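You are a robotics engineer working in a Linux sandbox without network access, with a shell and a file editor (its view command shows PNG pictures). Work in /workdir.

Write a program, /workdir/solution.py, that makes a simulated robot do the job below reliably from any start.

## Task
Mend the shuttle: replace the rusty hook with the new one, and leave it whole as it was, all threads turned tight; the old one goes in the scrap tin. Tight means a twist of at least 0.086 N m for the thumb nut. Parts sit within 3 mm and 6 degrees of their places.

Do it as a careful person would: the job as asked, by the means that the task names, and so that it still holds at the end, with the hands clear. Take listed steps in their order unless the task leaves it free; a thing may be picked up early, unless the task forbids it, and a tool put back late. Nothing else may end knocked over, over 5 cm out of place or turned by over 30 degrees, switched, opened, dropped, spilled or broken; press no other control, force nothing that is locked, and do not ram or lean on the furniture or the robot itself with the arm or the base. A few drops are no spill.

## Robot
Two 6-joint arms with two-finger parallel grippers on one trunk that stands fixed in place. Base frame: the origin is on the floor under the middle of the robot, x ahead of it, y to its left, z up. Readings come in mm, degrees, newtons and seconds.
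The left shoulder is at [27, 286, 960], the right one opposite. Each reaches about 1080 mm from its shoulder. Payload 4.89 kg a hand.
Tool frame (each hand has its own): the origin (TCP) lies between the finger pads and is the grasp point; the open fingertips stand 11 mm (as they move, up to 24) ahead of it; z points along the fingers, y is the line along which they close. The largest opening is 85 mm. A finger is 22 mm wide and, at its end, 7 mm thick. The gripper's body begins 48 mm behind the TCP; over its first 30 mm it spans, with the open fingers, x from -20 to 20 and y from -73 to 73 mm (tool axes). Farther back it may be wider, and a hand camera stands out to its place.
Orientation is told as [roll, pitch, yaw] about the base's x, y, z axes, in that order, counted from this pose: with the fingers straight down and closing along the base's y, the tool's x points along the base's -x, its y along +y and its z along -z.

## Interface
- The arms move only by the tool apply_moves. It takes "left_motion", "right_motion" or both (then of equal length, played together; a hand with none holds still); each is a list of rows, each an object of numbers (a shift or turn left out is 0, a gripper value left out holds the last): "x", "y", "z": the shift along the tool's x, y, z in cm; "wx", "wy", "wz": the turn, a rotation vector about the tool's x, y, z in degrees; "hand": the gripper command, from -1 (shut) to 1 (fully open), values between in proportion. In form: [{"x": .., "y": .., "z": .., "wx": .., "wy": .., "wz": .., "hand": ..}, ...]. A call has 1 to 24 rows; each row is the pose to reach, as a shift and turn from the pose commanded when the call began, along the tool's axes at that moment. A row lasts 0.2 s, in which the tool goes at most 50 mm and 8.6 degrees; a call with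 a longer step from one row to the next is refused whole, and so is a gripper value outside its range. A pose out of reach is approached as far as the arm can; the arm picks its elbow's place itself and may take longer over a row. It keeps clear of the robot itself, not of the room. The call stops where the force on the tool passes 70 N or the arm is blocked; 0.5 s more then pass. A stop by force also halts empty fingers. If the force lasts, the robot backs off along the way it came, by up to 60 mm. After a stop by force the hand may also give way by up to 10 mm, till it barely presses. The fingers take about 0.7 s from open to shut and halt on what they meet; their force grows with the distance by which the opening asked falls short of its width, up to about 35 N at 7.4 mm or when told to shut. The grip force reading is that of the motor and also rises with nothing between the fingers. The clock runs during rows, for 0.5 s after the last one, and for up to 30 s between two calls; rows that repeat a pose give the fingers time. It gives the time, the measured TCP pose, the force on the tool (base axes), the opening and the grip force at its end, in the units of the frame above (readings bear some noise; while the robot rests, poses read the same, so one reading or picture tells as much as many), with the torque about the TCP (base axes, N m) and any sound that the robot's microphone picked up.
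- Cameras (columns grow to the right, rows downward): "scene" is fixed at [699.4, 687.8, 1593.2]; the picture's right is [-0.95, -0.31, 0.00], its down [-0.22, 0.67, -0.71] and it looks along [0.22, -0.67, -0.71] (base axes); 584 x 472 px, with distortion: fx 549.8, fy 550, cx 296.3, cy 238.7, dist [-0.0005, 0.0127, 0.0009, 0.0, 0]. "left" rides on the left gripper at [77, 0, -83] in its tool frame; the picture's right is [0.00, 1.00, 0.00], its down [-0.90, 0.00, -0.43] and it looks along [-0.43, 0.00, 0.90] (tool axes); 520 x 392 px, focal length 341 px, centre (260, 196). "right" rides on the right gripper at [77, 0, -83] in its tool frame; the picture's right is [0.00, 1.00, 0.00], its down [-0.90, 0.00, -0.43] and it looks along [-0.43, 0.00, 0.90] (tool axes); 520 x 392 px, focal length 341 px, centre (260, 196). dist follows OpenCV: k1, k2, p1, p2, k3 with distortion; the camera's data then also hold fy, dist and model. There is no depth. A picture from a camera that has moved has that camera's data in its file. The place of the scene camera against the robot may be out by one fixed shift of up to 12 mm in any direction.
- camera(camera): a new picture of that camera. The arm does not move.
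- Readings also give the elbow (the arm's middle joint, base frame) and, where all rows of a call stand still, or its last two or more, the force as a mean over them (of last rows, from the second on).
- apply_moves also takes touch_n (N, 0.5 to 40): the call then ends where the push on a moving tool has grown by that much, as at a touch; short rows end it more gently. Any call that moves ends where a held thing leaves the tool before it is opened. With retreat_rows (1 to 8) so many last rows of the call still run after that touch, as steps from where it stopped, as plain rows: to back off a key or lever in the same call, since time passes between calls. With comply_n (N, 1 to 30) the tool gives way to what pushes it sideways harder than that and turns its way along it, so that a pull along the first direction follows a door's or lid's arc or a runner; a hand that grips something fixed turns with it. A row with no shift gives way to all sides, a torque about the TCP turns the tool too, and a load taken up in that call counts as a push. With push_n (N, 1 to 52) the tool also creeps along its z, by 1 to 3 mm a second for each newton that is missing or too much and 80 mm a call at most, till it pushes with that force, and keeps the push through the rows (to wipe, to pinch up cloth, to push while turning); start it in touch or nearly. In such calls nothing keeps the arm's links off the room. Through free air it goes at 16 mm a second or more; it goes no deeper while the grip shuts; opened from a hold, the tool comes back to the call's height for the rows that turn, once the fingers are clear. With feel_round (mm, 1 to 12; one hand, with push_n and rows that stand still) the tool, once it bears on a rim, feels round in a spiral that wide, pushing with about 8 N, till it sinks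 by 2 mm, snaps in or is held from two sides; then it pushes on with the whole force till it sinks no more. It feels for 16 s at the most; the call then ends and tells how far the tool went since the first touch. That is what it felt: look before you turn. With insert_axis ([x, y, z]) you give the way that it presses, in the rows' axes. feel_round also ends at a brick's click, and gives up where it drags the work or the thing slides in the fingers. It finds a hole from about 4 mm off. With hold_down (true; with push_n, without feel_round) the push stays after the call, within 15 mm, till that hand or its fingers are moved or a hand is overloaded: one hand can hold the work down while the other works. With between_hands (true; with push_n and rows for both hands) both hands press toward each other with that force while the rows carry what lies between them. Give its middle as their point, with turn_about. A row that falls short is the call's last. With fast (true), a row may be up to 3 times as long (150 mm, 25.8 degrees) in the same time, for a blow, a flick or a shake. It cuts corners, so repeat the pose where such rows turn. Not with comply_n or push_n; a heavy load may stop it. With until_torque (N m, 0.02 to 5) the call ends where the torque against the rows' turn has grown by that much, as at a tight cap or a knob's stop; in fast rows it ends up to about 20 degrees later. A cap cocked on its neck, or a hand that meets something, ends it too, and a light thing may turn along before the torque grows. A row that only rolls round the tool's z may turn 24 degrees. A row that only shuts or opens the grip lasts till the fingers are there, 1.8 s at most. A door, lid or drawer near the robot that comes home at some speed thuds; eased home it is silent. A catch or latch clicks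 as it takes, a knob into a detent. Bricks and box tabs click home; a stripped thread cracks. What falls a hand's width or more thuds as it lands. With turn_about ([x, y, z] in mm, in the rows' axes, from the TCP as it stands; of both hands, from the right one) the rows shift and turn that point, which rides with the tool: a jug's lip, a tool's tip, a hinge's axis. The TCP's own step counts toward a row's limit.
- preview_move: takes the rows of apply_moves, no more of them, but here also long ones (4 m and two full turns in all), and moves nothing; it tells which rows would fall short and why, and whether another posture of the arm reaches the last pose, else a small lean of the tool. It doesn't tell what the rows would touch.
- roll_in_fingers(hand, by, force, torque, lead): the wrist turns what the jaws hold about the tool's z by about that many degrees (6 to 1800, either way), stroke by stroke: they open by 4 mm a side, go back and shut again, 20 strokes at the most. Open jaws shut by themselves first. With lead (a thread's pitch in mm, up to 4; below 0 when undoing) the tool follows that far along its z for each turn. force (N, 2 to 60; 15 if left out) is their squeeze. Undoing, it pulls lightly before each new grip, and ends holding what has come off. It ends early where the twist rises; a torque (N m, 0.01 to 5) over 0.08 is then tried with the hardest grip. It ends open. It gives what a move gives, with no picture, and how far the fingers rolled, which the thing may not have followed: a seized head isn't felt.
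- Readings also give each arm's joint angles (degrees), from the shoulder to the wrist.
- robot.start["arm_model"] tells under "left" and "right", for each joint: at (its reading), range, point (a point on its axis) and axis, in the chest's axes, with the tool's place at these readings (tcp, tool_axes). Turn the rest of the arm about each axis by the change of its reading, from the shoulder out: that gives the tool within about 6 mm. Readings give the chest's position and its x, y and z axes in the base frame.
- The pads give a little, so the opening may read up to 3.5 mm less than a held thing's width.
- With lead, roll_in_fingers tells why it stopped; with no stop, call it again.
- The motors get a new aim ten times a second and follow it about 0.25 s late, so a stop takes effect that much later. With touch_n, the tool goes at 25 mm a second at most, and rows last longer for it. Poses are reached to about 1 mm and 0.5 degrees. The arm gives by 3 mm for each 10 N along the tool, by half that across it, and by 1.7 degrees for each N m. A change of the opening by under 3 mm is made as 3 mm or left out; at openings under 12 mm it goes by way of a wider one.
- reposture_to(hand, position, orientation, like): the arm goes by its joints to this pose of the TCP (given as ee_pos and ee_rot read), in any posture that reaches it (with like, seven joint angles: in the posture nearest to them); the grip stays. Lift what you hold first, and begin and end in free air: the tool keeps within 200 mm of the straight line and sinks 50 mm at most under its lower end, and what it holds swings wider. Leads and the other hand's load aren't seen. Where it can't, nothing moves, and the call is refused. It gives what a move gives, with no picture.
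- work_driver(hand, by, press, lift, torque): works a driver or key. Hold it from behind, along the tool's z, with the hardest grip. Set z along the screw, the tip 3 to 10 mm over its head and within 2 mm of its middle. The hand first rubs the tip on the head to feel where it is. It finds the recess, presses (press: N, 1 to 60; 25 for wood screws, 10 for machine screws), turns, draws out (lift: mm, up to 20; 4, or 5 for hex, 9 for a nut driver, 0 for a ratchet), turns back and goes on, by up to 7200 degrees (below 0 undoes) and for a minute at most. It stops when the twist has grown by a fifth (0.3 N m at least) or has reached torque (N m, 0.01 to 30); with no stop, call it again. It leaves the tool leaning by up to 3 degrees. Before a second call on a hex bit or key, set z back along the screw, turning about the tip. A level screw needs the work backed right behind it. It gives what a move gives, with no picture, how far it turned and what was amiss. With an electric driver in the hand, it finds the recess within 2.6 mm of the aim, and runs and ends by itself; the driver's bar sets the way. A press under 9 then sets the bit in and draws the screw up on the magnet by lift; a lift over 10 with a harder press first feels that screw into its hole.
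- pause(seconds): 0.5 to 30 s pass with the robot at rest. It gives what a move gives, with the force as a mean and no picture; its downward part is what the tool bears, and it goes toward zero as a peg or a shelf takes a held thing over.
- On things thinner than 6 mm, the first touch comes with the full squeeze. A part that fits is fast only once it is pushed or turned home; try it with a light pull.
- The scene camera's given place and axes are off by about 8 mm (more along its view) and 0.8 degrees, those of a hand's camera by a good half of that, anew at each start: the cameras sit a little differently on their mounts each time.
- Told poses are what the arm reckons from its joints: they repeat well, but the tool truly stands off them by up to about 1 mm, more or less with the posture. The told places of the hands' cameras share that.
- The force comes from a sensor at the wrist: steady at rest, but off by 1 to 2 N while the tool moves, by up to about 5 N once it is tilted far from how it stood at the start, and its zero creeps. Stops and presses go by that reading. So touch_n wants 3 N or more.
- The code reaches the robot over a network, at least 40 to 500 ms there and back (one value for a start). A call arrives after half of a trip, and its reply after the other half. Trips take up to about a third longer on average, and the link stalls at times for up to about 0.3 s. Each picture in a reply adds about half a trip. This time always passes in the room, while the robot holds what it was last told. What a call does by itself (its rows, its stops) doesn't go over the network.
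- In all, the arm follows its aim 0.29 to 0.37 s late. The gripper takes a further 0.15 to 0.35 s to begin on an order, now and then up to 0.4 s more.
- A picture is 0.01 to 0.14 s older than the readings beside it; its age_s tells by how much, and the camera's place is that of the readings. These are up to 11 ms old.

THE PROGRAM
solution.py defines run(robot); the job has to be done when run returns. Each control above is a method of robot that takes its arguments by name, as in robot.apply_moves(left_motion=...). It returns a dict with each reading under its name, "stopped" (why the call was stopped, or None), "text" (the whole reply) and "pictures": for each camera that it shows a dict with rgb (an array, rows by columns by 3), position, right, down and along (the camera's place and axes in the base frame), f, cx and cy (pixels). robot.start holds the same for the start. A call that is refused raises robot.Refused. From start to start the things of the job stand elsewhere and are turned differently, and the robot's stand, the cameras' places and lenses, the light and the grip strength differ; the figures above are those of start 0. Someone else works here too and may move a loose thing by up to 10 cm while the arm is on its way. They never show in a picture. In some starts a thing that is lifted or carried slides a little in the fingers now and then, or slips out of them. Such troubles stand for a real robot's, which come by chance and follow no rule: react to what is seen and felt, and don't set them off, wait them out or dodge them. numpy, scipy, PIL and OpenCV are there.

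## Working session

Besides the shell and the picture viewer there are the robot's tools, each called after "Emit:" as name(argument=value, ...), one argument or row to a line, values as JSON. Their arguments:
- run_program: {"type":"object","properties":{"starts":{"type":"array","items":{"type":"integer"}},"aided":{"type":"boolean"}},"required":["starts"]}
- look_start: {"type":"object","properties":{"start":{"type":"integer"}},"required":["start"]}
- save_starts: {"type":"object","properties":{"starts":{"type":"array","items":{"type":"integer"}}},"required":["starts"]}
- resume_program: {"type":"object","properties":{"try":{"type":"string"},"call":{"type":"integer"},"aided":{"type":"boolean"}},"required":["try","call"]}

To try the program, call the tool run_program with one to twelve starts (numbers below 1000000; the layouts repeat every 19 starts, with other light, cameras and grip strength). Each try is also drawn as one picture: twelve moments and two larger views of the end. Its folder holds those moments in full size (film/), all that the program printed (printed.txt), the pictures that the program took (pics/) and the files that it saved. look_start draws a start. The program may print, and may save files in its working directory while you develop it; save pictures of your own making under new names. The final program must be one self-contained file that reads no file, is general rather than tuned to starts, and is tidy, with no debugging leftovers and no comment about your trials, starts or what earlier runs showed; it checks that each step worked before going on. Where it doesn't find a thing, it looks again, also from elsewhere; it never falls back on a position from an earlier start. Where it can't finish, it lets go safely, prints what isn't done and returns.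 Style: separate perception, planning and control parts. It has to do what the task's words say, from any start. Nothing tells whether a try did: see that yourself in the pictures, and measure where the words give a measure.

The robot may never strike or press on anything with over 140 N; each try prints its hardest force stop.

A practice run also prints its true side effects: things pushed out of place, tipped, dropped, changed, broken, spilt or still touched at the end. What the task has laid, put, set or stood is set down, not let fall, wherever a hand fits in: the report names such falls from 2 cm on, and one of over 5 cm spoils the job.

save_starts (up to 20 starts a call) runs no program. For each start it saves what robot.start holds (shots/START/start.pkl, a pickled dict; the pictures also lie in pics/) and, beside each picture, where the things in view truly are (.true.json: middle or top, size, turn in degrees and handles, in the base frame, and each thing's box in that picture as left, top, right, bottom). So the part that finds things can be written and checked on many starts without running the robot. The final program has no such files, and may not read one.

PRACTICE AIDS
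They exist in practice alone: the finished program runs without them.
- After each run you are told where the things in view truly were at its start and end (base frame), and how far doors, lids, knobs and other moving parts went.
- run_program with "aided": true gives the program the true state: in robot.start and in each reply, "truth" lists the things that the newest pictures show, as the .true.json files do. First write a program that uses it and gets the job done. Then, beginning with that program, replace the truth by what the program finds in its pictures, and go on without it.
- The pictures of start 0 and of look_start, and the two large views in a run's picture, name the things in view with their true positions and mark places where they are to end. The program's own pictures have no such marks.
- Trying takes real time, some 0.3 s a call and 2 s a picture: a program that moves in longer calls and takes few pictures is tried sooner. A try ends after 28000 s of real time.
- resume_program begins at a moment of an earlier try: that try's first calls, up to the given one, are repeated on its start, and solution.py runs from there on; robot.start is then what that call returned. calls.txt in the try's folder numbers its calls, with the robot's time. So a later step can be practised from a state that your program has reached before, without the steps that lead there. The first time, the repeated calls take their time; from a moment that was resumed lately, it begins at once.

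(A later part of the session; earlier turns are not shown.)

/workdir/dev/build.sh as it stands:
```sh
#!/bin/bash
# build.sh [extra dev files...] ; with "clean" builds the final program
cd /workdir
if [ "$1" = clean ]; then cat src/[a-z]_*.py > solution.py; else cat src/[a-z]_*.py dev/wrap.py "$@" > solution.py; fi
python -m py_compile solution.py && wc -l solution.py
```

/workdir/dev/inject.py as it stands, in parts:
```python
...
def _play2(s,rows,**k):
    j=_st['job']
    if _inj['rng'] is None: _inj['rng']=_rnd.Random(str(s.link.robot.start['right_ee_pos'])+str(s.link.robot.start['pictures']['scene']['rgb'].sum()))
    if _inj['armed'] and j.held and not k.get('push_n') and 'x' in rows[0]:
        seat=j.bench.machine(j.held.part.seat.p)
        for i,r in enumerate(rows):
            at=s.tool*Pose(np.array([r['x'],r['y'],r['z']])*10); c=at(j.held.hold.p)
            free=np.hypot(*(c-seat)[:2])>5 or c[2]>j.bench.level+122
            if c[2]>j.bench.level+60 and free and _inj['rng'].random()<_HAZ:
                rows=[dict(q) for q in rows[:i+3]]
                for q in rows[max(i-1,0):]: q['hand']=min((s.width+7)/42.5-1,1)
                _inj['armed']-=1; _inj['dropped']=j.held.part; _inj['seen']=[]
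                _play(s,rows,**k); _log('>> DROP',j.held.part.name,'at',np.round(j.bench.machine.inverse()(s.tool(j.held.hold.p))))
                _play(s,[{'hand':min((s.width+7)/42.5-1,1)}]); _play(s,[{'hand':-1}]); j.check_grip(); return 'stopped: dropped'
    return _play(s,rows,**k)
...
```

```bash
cd /workdir && cat dev/ctx.sh; for r in 7 16 18; do echo "#### $r"; grep -m1 -B7 -A32 "isn't between" runs/023_start$r/log.txt | cut -c1-200; done
```

```text
#!/bin/bash
# ctx.sh run [before] [after] : context around mishaps
grep -n -B${2:-12} -A${3:-8} '^!!' /workdir/runs/$1/log.txt | sed -e 's/np.float64//g' -e 's/array//g' -e 's/  */ /g' -e 's/stopped in row [0-9]* ([a-z]* hand): /STOP /' | cut -c1-210
#### 7
      c309 1285 r [491.9, 71.6, 801.7] [0.2, 0.0, 73.4] w37.0 F[0.2, 0.3, 1.1] T0.00 {'touch_n': 6} 
    v058 approach c310
    confirm bobbin case [492.4  70.9 747.5] y-2.7 t0 sc 0.74 | true [493.0, 71.0, 748.0] y0 t0 (0.1s)
      c311 1288 r [492.7, 71.0, 766.6] [-0.3, 0.2, 72.4] w37.0 F[1.1, -0.1, 1.1] T0.00 {'touch_n': 5} 
      c312 1290 r [492.7, 71.0, 766.5] [-0.3, 0.2, 72.4] w24.1 F[0.9, 0.0, 1.2] T0.00  
      c313 1292 r [492.9, 71.0, 794.1] [-0.3, 0.2, 72.4] w0.0 F[0.3, -0.6, 0.4] T-0.01 {'touch_n': 40} ['stopped in row 9 (right hand): the held thing left the tool; the commanded pose is now the meas
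      c314 1294 r [493.0, 71.0, 794.4] [-0.3, 0.2, 72.4] w0.0 F[0.4, -0.2, 0.2] T-0.01 {'seconds': 1.5} 
!! Mishap ("it isn't between the fingers",)
      c315 1296 r [492.7, 70.5, 827.3] [-0.3, 0.2, 72.4] w0.0 F[0.9, 0.4, 0.4] T-0.01  
      c316 1298 r [492.7, 70.5, 827.2] [-0.3, 0.2, 72.4] w85.1 F[1.0, 0.3, 0.3] T-0.01  
      c317 1301 r [493.1, 71.4, 827.5] [0.0, 0.0, 90.1] w85.1 F[1.0, 0.1, 0.6] T-0.01 {'touch_n': 6} 
    v059 inspect c318
    leads bobbin case [487.7  73.3 747.5] y-3.5 t0 0.89; [487.6  73.3 747.5] y160.3 t180 0.66 | true [488.0, 74.0, 748.0] y-4 t0 (8.3s)
      c319 1311 r [492.9, 71.3, 896.5] [0.0, 0.0, 90.1] w85.1 F[0.3, 0.2, 0.2] T0.00  
      c320 1315 r [493.2, 71.2, 895.4] [-0.1, 0.0, 0.1] w85.1 F[0.9, 0.5, 0.8] T0.01  
      c321 1318 r [492.8, 70.9, 827.5] [-0.1, 0.0, 0.1] w85.1 F[1.2, 0.1, 1.1] T0.00 {'touch_n': 6} 
    v060 inspect c322
    leads bobbin case [487.3  73.6 747.5] y-5.2 t0 0.80; [487.   73.5 747.5] y-156.8 t180 0.63 | true [488.0, 74.0, 748.0] y-4 t0 (2.0s)
    locate bobbin case [487.5  73.5 747.5] y-4.5 t0 0.84 (1.0s)
    plan_grasp bobbin case ('right', array([487.5,  73.5, 766.6]), array([ 0., -0., 70.]), 37.0) (0.2s)
      c323 1324 r [492.5, 70.6, 907.7] [-0.1, 0.0, 0.1] w85.1 F[1.0, -0.6, 0.1] T-0.01  
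      c324 1327 r [487.7, 73.4, 907.9] [-0.1, 0.0, 70.3] w85.1 F[1.2, 0.6, 0.7] T0.00  
      c325 1328 r [487.8, 73.3, 907.8] [-0.1, 0.0, 70.3] w37.0 F[1.3, 0.5, 0.8] T0.00  
      c326 1334 r [487.0, 73.7, 802.1] [0.4, -0.2, 70.8] w37.0 F[0.7, 0.6, 1.8] T0.00 {'touch_n': 6} 
    v061 approach c327
    confirm bobbin case [487.6  73.7 747.5] y-6.1 t0 sc 0.70 | true [488.0, 74.0, 748.0] y-4 t0 (0.1s)
      c328 1336 r [488.2, 73.3, 801.0] [-0.1, 0.0, 68.8] w37.0 F[-0.2, 0.2, 1.0] T0.00 {'touch_n': 6} 
      c329 1339 r [487.6, 74.3, 766.7] [-0.1, 0.0, 68.8] w37.0 F[0.5, 0.5, 1.3] T0.02 {'touch_n': 5} 
      c330 1340 r [487.5, 74.3, 766.6] [-0.1, 0.0, 68.8] w24.1 F[0.5, 0.3, 1.5] T0.02  
      c331 1343 r [487.4, 74.1, 794.9] [-0.1, 0.0, 68.8] w24.1 F[0.1, 0.8, 1.0] T-0.02 {'touch_n': 40} 
      c332 1346 r [644.2, 14.9, 794.7] [-0.1, 0.0, 68.8] w24.1 F[0.4, 1.0, 0.5] T0.00  
      c333 1348 r [644.5, 14.8, 897.9] [0.0, 0.0, 68.8] w24.1 F[0.6, -0.4, 1.2] T-0.01  
      c334 1350 r [645.2, -99.5, 897.9] [-0.1, 0.0, 74.9] w24.1 F[1.2, 0.7, 1.0] T0.00  
    v062 carry c335
    measure_hold bobbin case [ 0.6 -0.  19.2] -> [ 0.8 -0.  19.4] world [ 645.  -100.3  878.5] y2.7 t0 | true [645.0, -100.0, 879.0] y2 t0 (0.1s)
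      c336 1352 r [645.3, -99.1, 889.9] [-0.1, 0.0, 72.4] w24.1 F[0.7, 0.0, 1.4] T0.00 {'touch_n': 5} 
    sink to [645.  -99.4 877.9] y72.3 t180
      c337 1356 r [645.6, -99.2, 880.8] [-0.1, 0.0, 72.4] w24.1 F[0.7, 0.2, 1.8] T0.01 {'push_n': 5, 'comply_n': 2} 
      c338 1360 r [645.2, -99.2, 877.1] [-0.1, 0.0, 72.4] w24.1 F[-0.1, 0.6, 4.9] T0.00 {'push_n': 5, 'comply_n': 2} 
    sunk True [ 0.2  0.2 -0.8]
#### 16
      c279 1083 r [692.2, -19.3, 799.9] [-0.2, 0.1, 89.9] w30.4 F[0.1, -0.4, 0.6] T0.01 {'touch_n': 6} 
    v055 approach c280
    confirm inner thumb nut [692.3 -19.4 746.2] y22.4 t0 sc 0.84 | true [692.0, -20.0, 746.0] y22 t0 (0.0s)
      c281 1087 r [692.3, -19.2, 765.4] [-0.2, 0.1, 89.9] w30.4 F[-0.2, -0.2, 1.1] T0.01 {'touch_n': 5} 
      c282 1088 r [692.1, -19.1, 765.4] [0.4, 0.0, 89.5] w16.3 F[-0.2, 0.2, 1.1] T0.00  
      c283 1091 r [691.8, -19.1, 793.7] [0.4, 0.0, 89.5] w0.0 F[-0.2, -0.6, -0.1] T-0.03 {'touch_n': 15} ['stopped in row 9 (right hand): the held thing left the tool; the commanded pose is now the me
      c284 1093 r [691.8, -19.1, 793.7] [0.4, 0.0, 89.5] w0.0 F[-0.2, -0.4, 0.1] T-0.02 {'seconds': 1.5} 
!! Mishap ("it isn't between the fingers",)
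      c285 1095 r [691.9, -19.1, 837.0] [0.4, 0.0, 89.5] w0.0 F[0.3, -0.3, 0.0] T-0.03  
      c286 1097 r [691.9, -19.1, 836.9] [0.4, 0.0, 89.5] w84.8 F[0.1, -0.3, 0.0] T-0.02  
    v056 inspect c287
    leads inner thumb nut [695.5 -19.3 746.2] y22.0 t0 0.86; [696.8 -21.1 749.7] y-101.6 t90 0.26 | true [696.0, -20.0, 746.0] y22 t0 (1.0s)
      c288 1100 r [691.8, -19.1, 896.6] [0.4, 0.0, 89.5] w84.8 F[-0.4, 0.0, -0.1] T-0.01  
      c289 1104 r [692.1, -18.8, 897.3] [0.3, -0.1, 0.2] w84.8 F[-0.5, -0.3, 0.3] T-0.01  
      c290 1108 r [691.3, -20.1, 826.0] [0.0, -0.2, -0.1] w84.8 F[-0.3, -0.1, 0.4] T0.01 {'touch_n': 6} 
    v057 inspect c291
    leads inner thumb nut [696.5 -19.6 746.2] y22.0 t0 0.76; [694.6 -19.6 749.7] y-52.9 t90 0.34 | true [696.0, -20.0, 746.0] y22 t0 (0.6s)
    locate inner thumb nut [695.6 -19.4 746.2] y22.0 t0 0.73 (0.6s)
    plan_grasp inner thumb nut ('right', array([695.6, -19.4, 765.2]), array([-0., -0., 89.]), 29.8) (0.2s)
      c292 1112 r [691.7, -19.7, 909.2] [-0.3, 0.2, -0.1] w84.8 F[-0.4, -0.6, 0.4] T-0.02  
      c293 1115 r [695.5, -19.6, 909.1] [-0.2, 0.2, 89.4] w84.8 F[-0.3, -0.8, 0.0] T0.00  
      c294 1117 r [695.4, -19.5, 909.2] [-0.1, 0.0, 89.3] w30.4 F[-0.2, -0.3, -0.1] T-0.01  
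      c295 1122 r [695.6, -19.1, 799.8] [0.0, 0.1, 89.8] w30.4 F[-0.3, -0.8, 0.4] T0.00 {'touch_n': 6} 
    v058 approach c296
    confirm inner thumb nut [695.5 -19.4 746.2] y22.0 t0 sc 0.85 | true [696.0, -20.0, 746.0] y22 t0 (0.0s)
      c297 1125 r [695.9, -19.0, 765.6] [0.0, 0.1, 89.3] w30.4 F[-0.6, -0.8, 0.8] T0.00 {'touch_n': 5} 
      c298 1127 r [695.9, -19.0, 765.5] [0.0, 0.1, 89.3] w16.8 F[-0.5, -0.6, 0.9] T0.00  
      c299 1130 r [695.8, -18.9, 792.9] [0.0, 0.1, 89.3] w16.8 F[0.0, -0.7, -0.3] T-0.03 {'touch_n': 15} 
      c300 1132 r [692.1, 14.4, 794.3] [0.0, 0.0, 89.3] w16.8 F[-0.2, -0.7, 0.1] T-0.02  
      c301 1133 r [692.2, 14.4, 797.3] [0.0, 0.1, 89.3] w16.8 F[-0.6, -0.2, -0.1] T-0.02  
      c302 1136 r [845.0, 16.1, 797.2] [-3.0, -3.2, 67.5] w16.8 F[-0.5, -1.0, -0.1] T0.00  
      c303 1138 r [846.4, 15.2, 894.9] [-2.9, -2.1, 67.5] w16.8 F[0.0, -0.9, -0.6] T-0.01  
      c304 1140 r [846.0, -137.1, 895.4] [0.0, -0.1, 67.9] w16.8 F[-0.2, -0.4, 0.1] T0.00  
    v059 carry c305
    measure_hold inner thumb nut [ 0.3  0.  19.4] -> [ 0.3 -0.  19.4] world [ 845.9 -137.3  876. ] y0.4 t0 | true [846.0, -138.0, 876.0] y1 t0 (0.0s)
      c306 1142 r [845.6, -137.5, 884.5] [0.0, -0.1, 67.4] w16.8 F[-0.5, -0.4, 0.2] T0.01 {'touch_n': 5} 
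    sink to [ 845.4 -137.6  878.1] y67.5 t180
      c307 1146 r [845.3, -137.4, 877.2] [0.1, 0.2, 67.4] w16.8 F[-1.3, -0.6, 4.2] T0.00 {'push_n': 5, 'comply_n': 2} 
    sunk True [-0.1  0.2 -0.9]
      c308 1211 r [844.5, -138.6, 874.9] [-0.7, 0.6, -142.6] w25.7 F[-0.1, -0.7, 0.7] T0.01 {'force': 20, 'by': 1800, 'lead': 0.8, 'torque': 0.12} ['fingers rolled: 1110.0', 'strokes: 7']
#### 18
      c78 200 r [794.1, -87.5, 875.6] [0.2, 0.4, 167.6] w25.5 F[-0.4, 0.2, 0.1] T0.02 {'force': 20, 'by': -1800, 'lead': -0.8} ['fingers rolled: -820.0', 'strokes: 6']
      c79 276 r [794.0, -87.7, 877.3] [-0.6, 0.2, 167.1] w25.5 F[-1.1, 0.2, 0.2] T-0.01 {'force': 20, 'by': -1800, 'lead': -0.8} ['fingers rolled: -900.0', 'strokes: 6']
      c80 321 r [794.3, -87.5, 883.0] [-0.7, 0.0, 167.3] w16.3 F[-0.8, 0.8, -0.6] T0.00 {'force': 20, 'by': -1800, 'lead': -0.8} ['fingers rolled: -540.0', 'strokes: 4', 'stopped: it has come off its 
      c81 323 r [794.4, -87.6, 897.7] [-0.7, 0.0, 167.3] w16.3 F[-1.3, 0.7, -1.0] T0.00 {'touch_n': 15} 
      c82 327 r [794.4, -87.3, 896.7] [0.0, -0.2, 67.8] w16.3 F[-0.5, 0.0, -1.1] T0.00  
      c83 329 r [793.6, 32.1, 894.3] [-0.1, 0.0, 67.8] w0.0 F[-1.0, 0.2, -0.4] T0.00  ['stopped in row 7 (right hand): the held thing left the tool; the commanded pose is now the measured ']
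      c84 331 r [793.7, 32.0, 894.3] [-0.1, 0.0, 67.8] w0.0 F[-0.9, 0.1, 0.0] T0.01 {'seconds': 1.5} 
!! Mishap ("it isn't between the fingers",)
      c85 332 r [793.7, 32.1, 907.9] [-0.1, 0.0, 67.8] w0.0 F[-0.4, 0.3, -1.1] T-0.01  
      c86 335 r [793.8, 32.0, 908.0] [-0.2, 0.0, 0.5] w0.0 F[-0.7, 0.6, -0.1] T0.00  
      c87 337 r [793.8, 32.0, 908.0] [-0.2, 0.0, 0.5] w85.1 F[-0.5, 0.3, -0.3] T0.01  
      c88 338 r [793.3, 31.6, 884.5] [0.1, 0.3, 0.0] w85.1 F[-0.4, 0.1, -0.1] T0.01 {'touch_n': 6} 
    v023 inspect c89
    leads inner thumb nut [800.1  67.3 744.8] y0.3 t0 0.80; [786.1  -7.6 863.8] y0.3 t0 0.52 | true [795.0, -12.0, 853.0] y0 t0 (0.3s)
      c90 340 r [793.3, 31.6, 895.4] [0.2, 0.3, 0.0] w85.1 F[-0.2, 0.6, -0.7] T-0.01  
      c91 344 r [792.9, 31.2, 894.9] [0.2, 0.0, -89.7] w85.1 F[0.2, 0.6, 0.6] T0.01  
      c92 345 r [793.7, 31.6, 875.6] [0.2, 0.0, -89.7] w85.1 F[-0.7, 0.4, -0.4] T0.00 {'touch_n': 6} 
    v024 inspect c93
    leads inner thumb nut [800.   66.9 744.8] y0.3 t0 0.81; [793.6   2.1 863.8] y0.3 t0 0.52 | true [795.0, -12.0, 853.0] y0 t0 (0.4s)
    locate inner thumb nut [800.1  67.1 744.8] y0.3 t0 0.81 (0.5s)
      c94 348 r [793.9, 31.5, 900.3] [0.3, 0.0, -89.7] w85.1 F[0.3, 0.2, -0.9] T-0.01  
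      c95 353 r [794.2, -45.8, 901.3] [0.4, -0.2, 82.1] w85.1 F[-0.5, 0.5, 0.1] T0.01  
      c96 354 r [793.6, -49.8, 901.0] [0.1, 0.2, 90.3] w85.1 F[0.1, 0.5, 0.0] T0.00  
      c97 356 r [793.6, -49.8, 901.0] [0.1, 0.2, 90.3] w70.3 F[-0.1, 0.6, 0.0] T0.00  
    v025 look_at_shuttle c98
    track_machine [794.7 -49.6 739.3] y0.2 t0[([864.0, -190.0, 807.0], -90.0)] (0.2s)
    plan_grasp inner thumb nut ('right', array([800.1,  67.1, 763.8]), array([  -0.,   -0., -112.]), 29.8) (0.6s)
      c99 358 r [793.5, -49.9, 908.3] [0.1, 0.2, 90.3] w70.3 F[-1.3, 0.0, -0.9] T0.02  
      c100 363 r [799.0, 49.3, 907.1] [0.2, -0.1, -81.1] w70.3 F[-0.6, 0.1, -0.7] T-0.01  
      c101 365 r [799.9, 67.3, 908.0] [0.0, 0.1, -111.9] w70.3 F[0.6, 0.9, 0.2] T0.02  
      c102 366 r [799.9, 67.3, 907.5] [0.0, 0.1, -112.0] w30.3 F[-0.5, 0.1, -0.3] T0.00  
      c103 372 r [800.6, 66.3, 798.9] [0.0, 0.1, -112.0] w30.3 F[-0.5, 0.5, -1.1] T0.02 {'touch_n': 6} 
    v026 approach c104
    confirm inner thumb nut [800.2  66.5 744.8] y0.3 t0 sc 0.77 | true [801.0, 67.0, 746.0] y-169 t180 (0.0s)
      c105 375 r [800.1, 67.0, 763.9] [-0.1, 0.1, -112.5] w30.3 F[-0.4, 0.6, 0.3] T0.01 {'touch_n': 5} 
      c106 376 r [800.1, 67.0, 763.8] [-0.1, 0.1, -112.5] w17.8 F[-0.2, 0.5, 0.6] T0.02  
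      c107 379 r [799.9, 67.0, 792.0] [-0.1, 0.1, -112.5] w17.8 F[-1.0, -0.2, -1.2] T0.00 {'touch_n': 15} 
      c108 381 r [641.1, 64.5, 792.0] [-0.1, -0.2, -112.4] w17.8 F[0.7, 1.1, -0.7] T0.00  
      c109 386 r [641.7, 45.2, 791.9] [0.0, 0.0, -3.9] w17.8 F[-0.7, 0.6, -0.7] T0.00  
      c110 391 r [641.2, 29.7, 791.9] [-0.3, 0.1, 90.4] w17.8 F[-0.3, 0.5, -0.8] T0.02  
```

```bash
cd /workdir && grep -H "measure_hold.*t1[78][0-9] (" runs/0[12][0-9]_start*/log.txt | cut -c1-220 | head -20; grep -h "^>> LANDED" runs/02[01]*/log.txt | cut -c1-120 | awk '{print}' | head -70
```

```text
runs/023_start18/log.txt:    measure_hold inner thumb nut [-0.5  0.  19.1] -> [-0.5 -0.2 19.1] world [641.5  30.2 772.8] y-157.1 t0 | true [642.0, 29.0, 774.0] y10 t180 (0.0s)
>> LANDED bobbin case (array([  0.,  -0., 118.]), 0) found False [ 690.4 -150.1  868.8] y1.5 t0 views 18 18
>> LANDED inner thumb nut (array([ -0., -38., 118.]), 0) found True [ 695.6 -187.9  858.3] y89.6 t0 views 31 31
>> LANDED outer thumb nut (array([-44., 198.,   8.]), 90) found True [649.5  48.2 749.3] y144.0 t90 views 37 38
>> LANDED rusty hook (array([ -0.,  -0., 101.]), 0) found True [ 694.7 -150.4  841.8] y-0.2 t0 views 50 50
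>> LANDED new hook (array([ -0., 114.,   7.]), 0) found True [695.2 -36.3 747.8] y18.1 t0 views 58 58
>> LANDED race ring (array([-152.,   -2.,   11.]), 9) found False [ 546.7 -151.2  744.3] y5.1 t0 views 64 65
>> LANDED cover (array([-156.,  -16.,   20.]), 0) found True [ 539.5 -164.9  760.3] y-1.3 t0 views 88 89
>> LANDED cover (array([  0.,   0., 111.]), 0) found True [ 744.4 -150.8  850.8] y-0.2 t0 views 12 13
>> LANDED bobbin case (array([  0., 115.,   9.]), 0) found True [745.  -35.3 747. ] y-15.4 t0 views 20 21
>> LANDED bobbin (array([-29., 115.,   7.]), 0) found True [715.9 -35.2 745.5] y22.6 t0 views 27 28
>> LANDED inner thumb nut (array([  0., -38., 119.]), 0) found True [ 745.1 -188.3  857. ] y89.1 t0 views 34 35
>> LANDED outer thumb nut (array([ -5., 114.,   7.]), 0) found True [740.6 -36.1 745. ] y80.7 t0 views 40 41
>> LANDED rusty hook (array([  0.,   0., 102.]), 0) found False [ 744.7 -150.3  831.7] y-179.8 t176 views 50 51
>> LANDED cover (array([ -0.,  -0., 111.]), 0) found True [695.3 -49.4 850.8] y2.1 t0 views 12 13
>> LANDED bobbin case (array([  9., 206.,   8.]), 180) found True [703.9 156.6 747.7] y122.2 t180 views 20 21
>> LANDED bobbin (array([ -0.,  -0., 115.]), 0) found True [694.8 -49.7 855.2] y0.0 t0 views 24 25
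>> LANDED inner thumb nut (array([ -0., -38., 118.]), 0) found True [695.4 -87.8 857.2] y99.8 t0 views 30 31
>> LANDED outer thumb nut (array([-133.,  114.,    6.]), 0) found True [562.5  64.8 745.7] y22.6 t0 views 36 37
>> LANDED race ring (array([-41.,  -1., 107.]), 10) found True [654.4 -51.1 847. ] y3.0 t10 views 43 48
>> LANDED cover (array([-123.,  -45.,   29.]), 90) found True [622.5 -95.3 768.7] y-153.1 t90 views 12 14
>> LANDED bobbin case (array([  2., 114.,  10.]), 12) found True [746.7  64.3 750.3] y-9.7 t9 views 19 20
>> LANDED bobbin (array([ -0.,  -0., 115.]), 0) found True [745.3 -50.1 855.5] y0.0 t0 views 26 28
>> LANDED inner thumb nut (array([  0., -38., 118.]), 0) found True [745.3 -87.9 858.4] y98.8 t0 views 33 34
>> LANDED outer thumb nut (array([-22., 114.,   6.]), 0) found True [722.8  64.2 745.9] y80.3 t0 views 39 40
>> LANDED race ring (array([-105.,  -41.,    6.]), 175) found False None views 46 60
>> LANDED rusty hook (array([  2.,  15., 117.]), 45) found False [745.4 -41.9 850.5] y-173.2 t135 views 65 66
>> LANDED new hook (array([  1., 115.,   7.]), 0) found True [746.   65.  747.9] y27.1 t0 views 81 82
>> LANDED outer thumb nut (array([  1., 114.,   6.]), 0) found True [745.9  64.7 745.9] y112.6 t0 views 87 88
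>> LANDED bobbin (array([ 12., 289.,   9.]), 90) found False [592.3 119.2 751.9] y22.3 t9 views 130 136
>> LANDED cover (array([  0.,  -0., 109.]), 0) found True [ 745.2 -149.   852.7] y1.2 t0 views 12 14
>> LANDED bobbin case (array([ -2., 117.,   7.]), 0) found True [744.3 -30.4 748.3] y5.4 t0 views 21 22
>> LANDED inner thumb nut (array([ 1., 77.,  5.]), 0) found True [747.3 -70.7 747.2] y89.4 t8 views 31 33
>> LANDED race ring (array([ -0.,  -1., 102.]), 0) found True [ 745.4 -148.7  843.8] y0.1 t0 views 42 43
>> LANDED new hook (array([ -1., 112.,   6.]), 0) found True [744.6 -35.4 748.3] y-0.5 t0 views 56 57
>> LANDED race ring (array([  2.,  -0., 112.]), 12) found True [ 748.3 -148.5  854.5] y6.5 t9 views 63 65
>> LANDED inner thumb nut (array([  0., 114.,   5.]), 0) found True [746.  -33.7 746.3] y112.2 t0 views 87 88
>> LANDED bobbin (array([ -2.,  -1., 114.]), 0) found True [ 744.5 -149.7  855.8] y22.0 t0 views 164 166
>> LANDED cover (array([-189.,   28.,   20.]), 0) found True [505.7 -72.3 759.8] y-7.4 t0 views 12 13
>> LANDED bobbin (array([  0.,  -0., 116.]), 0) found True [ 694.4 -100.2  854.4] y0.2 t0 views 24 26
>> LANDED inner thumb nut (array([ -1., -15., 115.]), 10) found True [ 694.1 -116.   851.9] y100.0 t0 views 31 32
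>> LANDED outer thumb nut (array([  7., 102.,   7.]), 0) found True [701.9   1.9 744.9] y99.8 t0 views 38 39
>> LANDED race ring (array([-167.,   -5.,    5.]), 0) found True [ 527.7 -105.7  743.4] y6.0 t0 views 45 46
>> LANDED cover (array([  0.,  -0., 111.]), 0) found True [ 845.2 -100.5  850.9] y0.9 t0 views 12 14
>> LANDED bobbin case (array([  1.,  18., 127.]), 4) found True [845.7 -82.2 867.1] y-1.7 t4 views 21 23
>> LANDED inner thumb nut (array([ -6.,  20., 115.]), 90) found False [845.1 -61.9 853.3] y89.5 t0 views 32 33
>> LANDED outer thumb nut (array([-45., 120.,  12.]), 90) found False None views 39 65
>> LANDED rusty hook (array([  0.,  -0., 101.]), 0) found False [ 844.8 -100.1  833.3] y-179.7 t177 views 73 74
>> LANDED bobbin (array([-18.,  41.,   9.]), 90) found False [867.2 141.6 751. ] y-124.6 t119 views 85 91
>> LANDED bobbin case (array([  3., 116.,  12.]), 0) found True [847.4  15.4 751.3] y0.4 t0 views 95 96
>> LANDED cover (array([  0.,  -0., 112.]), 0) found True [745.  -50.  850.6] y0.1 t0 views 12 13
>> LANDED bobbin case (array([-0., 91.,  8.]), 0) found True [745.2  40.6 747.3] y6.3 t0 views 20 21
>> LANDED inner thumb nut (array([  0., -38., 118.]), 0) found True [744.9 -88.4 857.8] y100.3 t0 views 30 31
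>> LANDED outer thumb nut (array([-148.,   40.,    6.]), 0) found True [597.  -10.1 745.3] y22.6 t0 views 36 37
>> LANDED race ring (array([-31.,  -0.,  98.]), 42) found True [713.8 -51.1 838.2] y-3.5 t43 views 43 45
>> LANDED cover (array([  1.,  -0., 112.]), 0) found True [794.1 -50.  850.4] y-0.7 t0 views 12 13
>> LANDED bobbin case (array([ -0., 115.,   9.]), 0) found True [793.6  65.  746.6] y-6.2 t0 views 20 21
>> LANDED inner thumb nut (array([ -0., 116.,   7.]), 0) found True [793.4  67.1 744.6] y99.9 t0 views 30 31
>> LANDED outer thumb nut (array([ 0., 99.,  7.]), 0) found True [793.   49.3 744.6] y100.5 t0 views 40 41
>> LANDED race ring (array([-127.,    0.,    5.]), 0) found True [667.4 -49.8 743.1] y2.9 t0 views 47 48
>> LANDED race ring (array([-152.,   -1.,   12.]), 9) found True [641.  -50.2 750. ] y8.2 t9 views 69 70
>> LANDED outer thumb nut (array([  2., 101.,   7.]), 0) found True [792.4  51.  744.6] y113.4 t0 views 75 76
>> LANDED inner thumb nut (array([  1., 114.,   7.]), 0) found True [792.3  64.6 744.6] y113.4 t0 views 84 85
>> LANDED bobbin (array([  1.,  35., 126.]), 0) found True [794.4 -14.1 864.1] y23.4 t0 views 90 92
>> LANDED bobbin case (array([-12., 106.,   9.]), 0) found False [819.3 -16.8 830.7] y31.3 t100 views 104 106
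>> LANDED cover (array([-132.,   -0.,   21.]), 0) found True [660.6 -51.1 759.1] y-0.0 t0 views 111 112
>> LANDED cover (array([  0.,  -1., 110.]), 0) found True [744.2 -99.2 851.6] y0.1 t0 views 12 13
>> LANDED bobbin (array([ -0.,  -1., 115.]), 0) found True [744.5 -98.9 855.4] y-0.1 t0 views 23 25
>> LANDED inner thumb nut (array([  0., -40., 118.]), 0) found True [ 745.  -136.9  858.4] y99.5 t0 views 30 31
>> LANDED outer thumb nut (array([  0., 105.,   6.]), 0) found True [744.4   7.2 745.8] y99.6 t0 views 36 37
>> LANDED race ring (array([ -2.,  -2., 114.]), 12) found True [742.7 -99.8 854.4] y3.5 t12 views 43 45
```

```bash
cd /workdir && sed -i "s|_inj\['rng'\].random()<_HAZ|_inj['rng'].random()<(1/70. if k.get('touch_n') else 1/16.)|" dev/inject.py && grep -n "1/70" dev/inject.py | cut -c1-160 && dev/build.sh
```

```text
16:            if c[2]>j.bench.level+60 and free and _inj['rng'].random()<(1/70. if k.get('touch_n') else 1/16.):
1882 solution.py
```

Emit:
run_program(
  starts=[18,115,116,117,118,119,120,121,122,123,124,125],
  aided=true,
)

```text
start 18: the program ran to its end; ended at 1469 s after 421 calls; force stops 0; side effects: none; picture: runs/024_start18/film.png
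truly, at the start (base frame, mm): new hook middle [976.0, 117.0, 747.0], turned 111.0 degrees; shuttle cover middle [795.0, -50.0, 850.0], turned -90.0 degrees; scrap tin top [812.0, 162.0, 744.0], turned -41.0 degrees; scrap tin middle [812.0, 162.0, 751.0], turned -41.0 degrees
truly, at the end (base frame, mm): new hook middle [794.0, -50.0, 841.0], turned -91.0 degrees; race ring middle [795.0, -51.0, 843.0], turned -90.0 degrees; wound bobbin middle [795.0, -50.0, 855.0], turned -90.0 degrees; thumb nut middle [795.0, -12.0, 853.0], turned -118.0 degrees; thumb nut middle [795.0, -88.0, 853.0], turned -114.0 degrees; bobbin case middle [795.0, -50.0, 857.0], turned -91.0 degrees; shuttle cover middle [795.0, -50.0, 850.0], turned -90.0 degrees; rusty hook middle [805.0, 153.0, 751.0], turned -120.0 degrees; scrap tin top [812.0, 162.0, 744.0], turned -41.0 degrees
outer thumb nut: it isn't between the fingers
The shuttle is mended, and the rusty hook is in the tin.

start 115: the program ran to its end; ended at 1426 s after 366 calls; force stops 0; side effects: none; picture: runs/024_start115/film.png
truly, at the start (base frame, mm): new hook middle [730.0, 64.0, 747.0], turned -103.0 degrees; shuttle cover middle [695.0, -50.0, 850.0], turned -90.0 degrees; scrap tin top [646.0, 283.0, 744.0], turned -102.0 degrees; cream sewing machine middle [764.0, -190.0, 807.0], turned -90.0 degrees; scrap tin middle [646.0, 283.0, 751.0], turned -102.0 degrees
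truly, at the end (base frame, mm): new hook middle [694.0, -50.0, 841.0], turned -91.0 degrees; shuttle cover middle [695.0, -50.0, 850.0], turned -89.0 degrees; rusty hook middle [647.0, 283.0, 751.0], turned -91.0 degrees; scrap tin top [646.0, 283.0, 744.0], turned -102.0 degrees; scrap tin middle [646.0, 283.0, 751.0], turned -102.0 degrees; cream sewing machine middle [764.0, -190.0, 807.0], turned -90.0 degrees
The shuttle is mended, and the rusty hook is in the tin.

start 116: the program ran to its end; ended at 1624 s after 439 calls; force stops 0; side effects: none; picture: runs/024_start116/film.png
truly, at the start (base frame, mm): new hook middle [773.0, -26.0, 747.0], turned 97.0 degrees; shuttle cover middle [695.0, -150.0, 850.0], turned -90.0 degrees; scrap tin top [756.0, 125.0, 744.0], turned -99.0 degrees; cream sewing machine middle [764.0, -290.0, 807.0], turned -90.0 degrees; scrap tin middle [756.0, 125.0, 751.0], turned -99.0 degrees
truly, at the end (base frame, mm): new hook middle [694.0, -150.0, 841.0], turned -89.0 degrees; shuttle cover middle [695.0, -150.0, 850.0], turned -90.0 degrees; rusty hook middle [757.0, 122.0, 751.0], turned -90.0 degrees; scrap tin top [756.0, 125.0, 744.0], turned -99.0 degrees; cream sewing machine middle [764.0, -290.0, 807.0], turned -90.0 degrees
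bobbin case: it isn't between the fingers
race ring: it isn't between the fingers
The shuttle is mended, and the rusty hook is in the tin.

start 117: the program ran to its end; ended at 1416 s after 373 calls; force stops 0; side effects: none; picture: runs/024_start117/film.png
truly, at the start (base frame, mm): new hook middle [822.0, 38.0, 747.0], turned -49.0 degrees; shuttle cover middle [745.0, -100.0, 850.0], turned -90.0 degrees; scrap tin top [758.0, 170.0, 744.0], turned -110.0 degrees; scrap tin middle [758.0, 170.0, 751.0], turned -110.0 degrees; cream sewing machine middle [814.0, -240.0, 807.0], turned -90.0 degrees
truly, at the end (base frame, mm): new hook middle [744.0, -100.0, 841.0], turned -90.0 degrees; shuttle cover middle [745.0, -100.0, 850.0], turned -90.0 degrees; rusty hook middle [758.0, 170.0, 751.0], turned -90.0 degrees; scrap tin top [758.0, 170.0, 744.0], turned -110.0 degrees
The shuttle is mended, and the rusty hook is in the tin.

start 118: the program ran to its end; ended at 1393 s after 392 calls; force stops 0; side effects: none; picture: runs/024_start118/film.png
truly, at the start (base frame, mm): new hook middle [971.0, -2.0, 747.0], turned 103.0 degrees; shuttle cover middle [845.0, -150.0, 850.0], turned -90.0 degrees; scrap tin top [832.0, 192.0, 744.0], turned -99.0 degrees
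truly, at the end (base frame, mm): new hook middle [845.0, -150.0, 841.0], turned -91.0 degrees; shuttle cover middle [845.0, -150.0, 850.0], turned -90.0 degrees; rusty hook middle [832.0, 191.0, 751.0], turned -135.0 degrees; scrap tin top [832.0, 192.0, 744.0], turned -99.0 degrees
The shuttle is mended, and the rusty hook is in the tin.

start 119: the program ran to its end; ended at 1398 s after 380 calls; force stops 0; side effects: none; picture: runs/024_start119/film.png
truly, at the start (base frame, mm): new hook middle [807.0, 27.0, 747.0], turned -26.0 degrees; shuttle cover middle [795.0, -150.0, 850.0], turned -90.0 degrees; scrap tin top [928.0, 55.0, 744.0], turned -142.0 degrees
truly, at the end (base frame, mm): new hook middle [795.0, -150.0, 841.0], turned -89.0 degrees; shuttle cover middle [795.0, -150.0, 850.0], turned -91.0 degrees; rusty hook middle [927.0, 55.0, 751.0], turned -150.0 degrees; scrap tin top [928.0, 55.0, 744.0], turned -142.0 degrees
The shuttle is mended, and the rusty hook is in the tin.

start 120: the program ran to its end; ended at 1426 s after 385 calls; force stops 0; side effects: none; picture: runs/024_start120/film.png
truly, at the start (base frame, mm): new hook middle [697.0, 31.0, 747.0], turned 18.0 degrees; shuttle cover middle [645.0, -100.0, 850.0], turned -90.0 degrees; scrap tin top [730.0, 144.0, 744.0], turned 64.0 degrees; cream sewing machine middle [714.0, -240.0, 807.0], turned -90.0 degrees; scrap tin middle [730.0, 144.0, 751.0], turned 64.0 degrees
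truly, at the end (base frame, mm): new hook middle [645.0, -101.0, 841.0], turned -90.0 degrees; shuttle cover middle [645.0, -100.0, 850.0], turned -89.0 degrees; rusty hook middle [731.0, 145.0, 751.0], turned -90.0 degrees; scrap tin top [730.0, 144.0, 744.0], turned 64.0 degrees; cream sewing machine middle [714.0, -240.0, 807.0], turned -90.0 degrees
outer thumb nut: it isn't between the fingers
The shuttle is mended, and the rusty hook is in the tin.

start 121: the program ran to its end; ended at 1540 s after 388 calls; force stops 0; side effects: none; picture: runs/024_start121/film.png
truly, at the start (base frame, mm): new hook middle [795.0, 23.0, 747.0], turned 167.0 degrees; shuttle cover middle [645.0, -100.0, 850.0], turned -90.0 degrees; scrap tin top [776.0, 205.0, 744.0], turned -15.0 degrees; cream sewing machine middle [714.0, -240.0, 807.0], turned -90.0 degrees
truly, at the end (base frame, mm): new hook middle [645.0, -100.0, 841.0], turned -89.0 degrees; shuttle cover middle [645.0, -100.0, 850.0], turned -90.0 degrees; scrap tin top [776.0, 205.0, 744.0], turned -15.0 degrees; cream sewing machine middle [714.0, -240.0, 807.0], turned -90.0 degrees
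The shuttle is mended, and the rusty hook is in the tin.

start 122: the program ran to its end; ended at 1508 s after 424 calls; force stops 0; side effects: none; picture: runs/024_start122/film.png
truly, at the start (base frame, mm): new hook middle [897.0, 84.0, 747.0], turned -29.0 degrees; shuttle cover middle [795.0, -50.0, 850.0], turned -90.0 degrees; scrap tin top [880.0, 239.0, 744.0], turned -48.0 degrees
truly, at the end (base frame, mm): new hook middle [795.0, -51.0, 841.0], turned -90.0 degrees; race ring middle [795.0, -51.0, 843.0], turned -90.0 degrees; thumb nut middle [795.0, -88.0, 853.0], turned -118.0 degrees; shuttle cover middle [795.0, -50.0, 850.0], turned -90.0 degrees; rusty hook middle [882.0, 240.0, 751.0], turned -90.0 degrees; scrap tin top [880.0, 239.0, 744.0], turned -48.0 degrees
rusty hook: it isn't between the fingers
The shuttle is mended, and the rusty hook is in the tin.

start 123: the program ran to its end; ended at 1425 s after 390 calls; force stops 0; side effects: none; picture: runs/024_start123/film.png
truly, at the start (base frame, mm): new hook middle [916.0, 49.0, 747.0], turned 160.0 degrees; shuttle cover middle [795.0, -100.0, 850.0], turned -90.0 degrees; scrap tin top [806.0, 128.0, 744.0], turned -178.0 degrees; cream sewing machine middle [864.0, -240.0, 807.0], turned -90.0 degrees
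truly, at the end (base frame, mm): new hook middle [795.0, -100.0, 841.0], turned -91.0 degrees; shuttle cover middle [795.0, -100.0, 850.0], turned -89.0 degrees; rusty hook middle [806.0, 127.0, 751.0], turned -105.0 degrees; scrap tin top [806.0, 128.0, 744.0], turned -178.0 degrees
The shuttle is mended, and the rusty hook is in the tin.

start 124: the program ran to its end; ended at 1364 s after 368 calls; force stops 0; side effects: none; picture: runs/024_start124/film.png
truly, at the start (base frame, mm): new hook middle [781.0, 107.0, 747.0], turned -151.0 degrees; shuttle cover middle [745.0, -150.0, 850.0], turned -90.0 degrees; scrap tin top [827.0, 231.0, 744.0], turned -67.0 degrees
truly, at the end (base frame, mm): new hook middle [745.0, -150.0, 841.0], turned -88.0 degrees; shuttle cover middle [745.0, -150.0, 850.0], turned -90.0 degrees; rusty hook middle [828.0, 231.0, 751.0], turned -120.0 degrees; scrap tin top [827.0, 231.0, 744.0], turned -67.0 degrees; cream sewing machine middle [814.0, -290.0, 807.0], turned -90.0 degrees
The shuttle is mended, and the rusty hook is in the tin.

start 125: the program ran to its end; ended at 1537 s after 404 calls; force stops 0; side effects: none; picture: runs/024_start125/film.png
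truly, at the start (base frame, mm): new hook middle [786.0, 84.0, 747.0], turned -91.0 degrees; shuttle cover middle [695.0, -50.0, 850.0], turned -90.0 degrees; scrap tin top [675.0, 230.0, 744.0], turned -86.0 degrees; cream sewing machine middle [764.0, -190.0, 807.0], turned -90.0 degrees; scrap tin middle [675.0, 230.0, 751.0], turned -86.0 degrees
truly, at the end (base frame, mm): new hook middle [694.0, -50.0, 841.0], turned -89.0 degrees; shuttle cover middle [694.0, -50.0, 850.0], turned -90.0 degrees; rusty hook middle [668.0, 230.0, 751.0], turned -150.0 degrees; scrap tin top [675.0, 231.0, 744.0], turned -86.0 degrees; scrap tin middle [675.0, 231.0, 751.0], turned -86.0 degrees; cream sewing machine middle [764.0, -190.0, 807.0], turned -90.0 degrees
race ring: it isn't between the fingers
The shuttle is mended, and the rusty hook is in the tin.
```

```bash
cd /workdir; grep -H "measure_hold.*t1[78][0-9] (" runs/024_start*/log.txt | cut -c1-220; dev/build.sh dev/inject.py
```

```text
1944 solution.py
```

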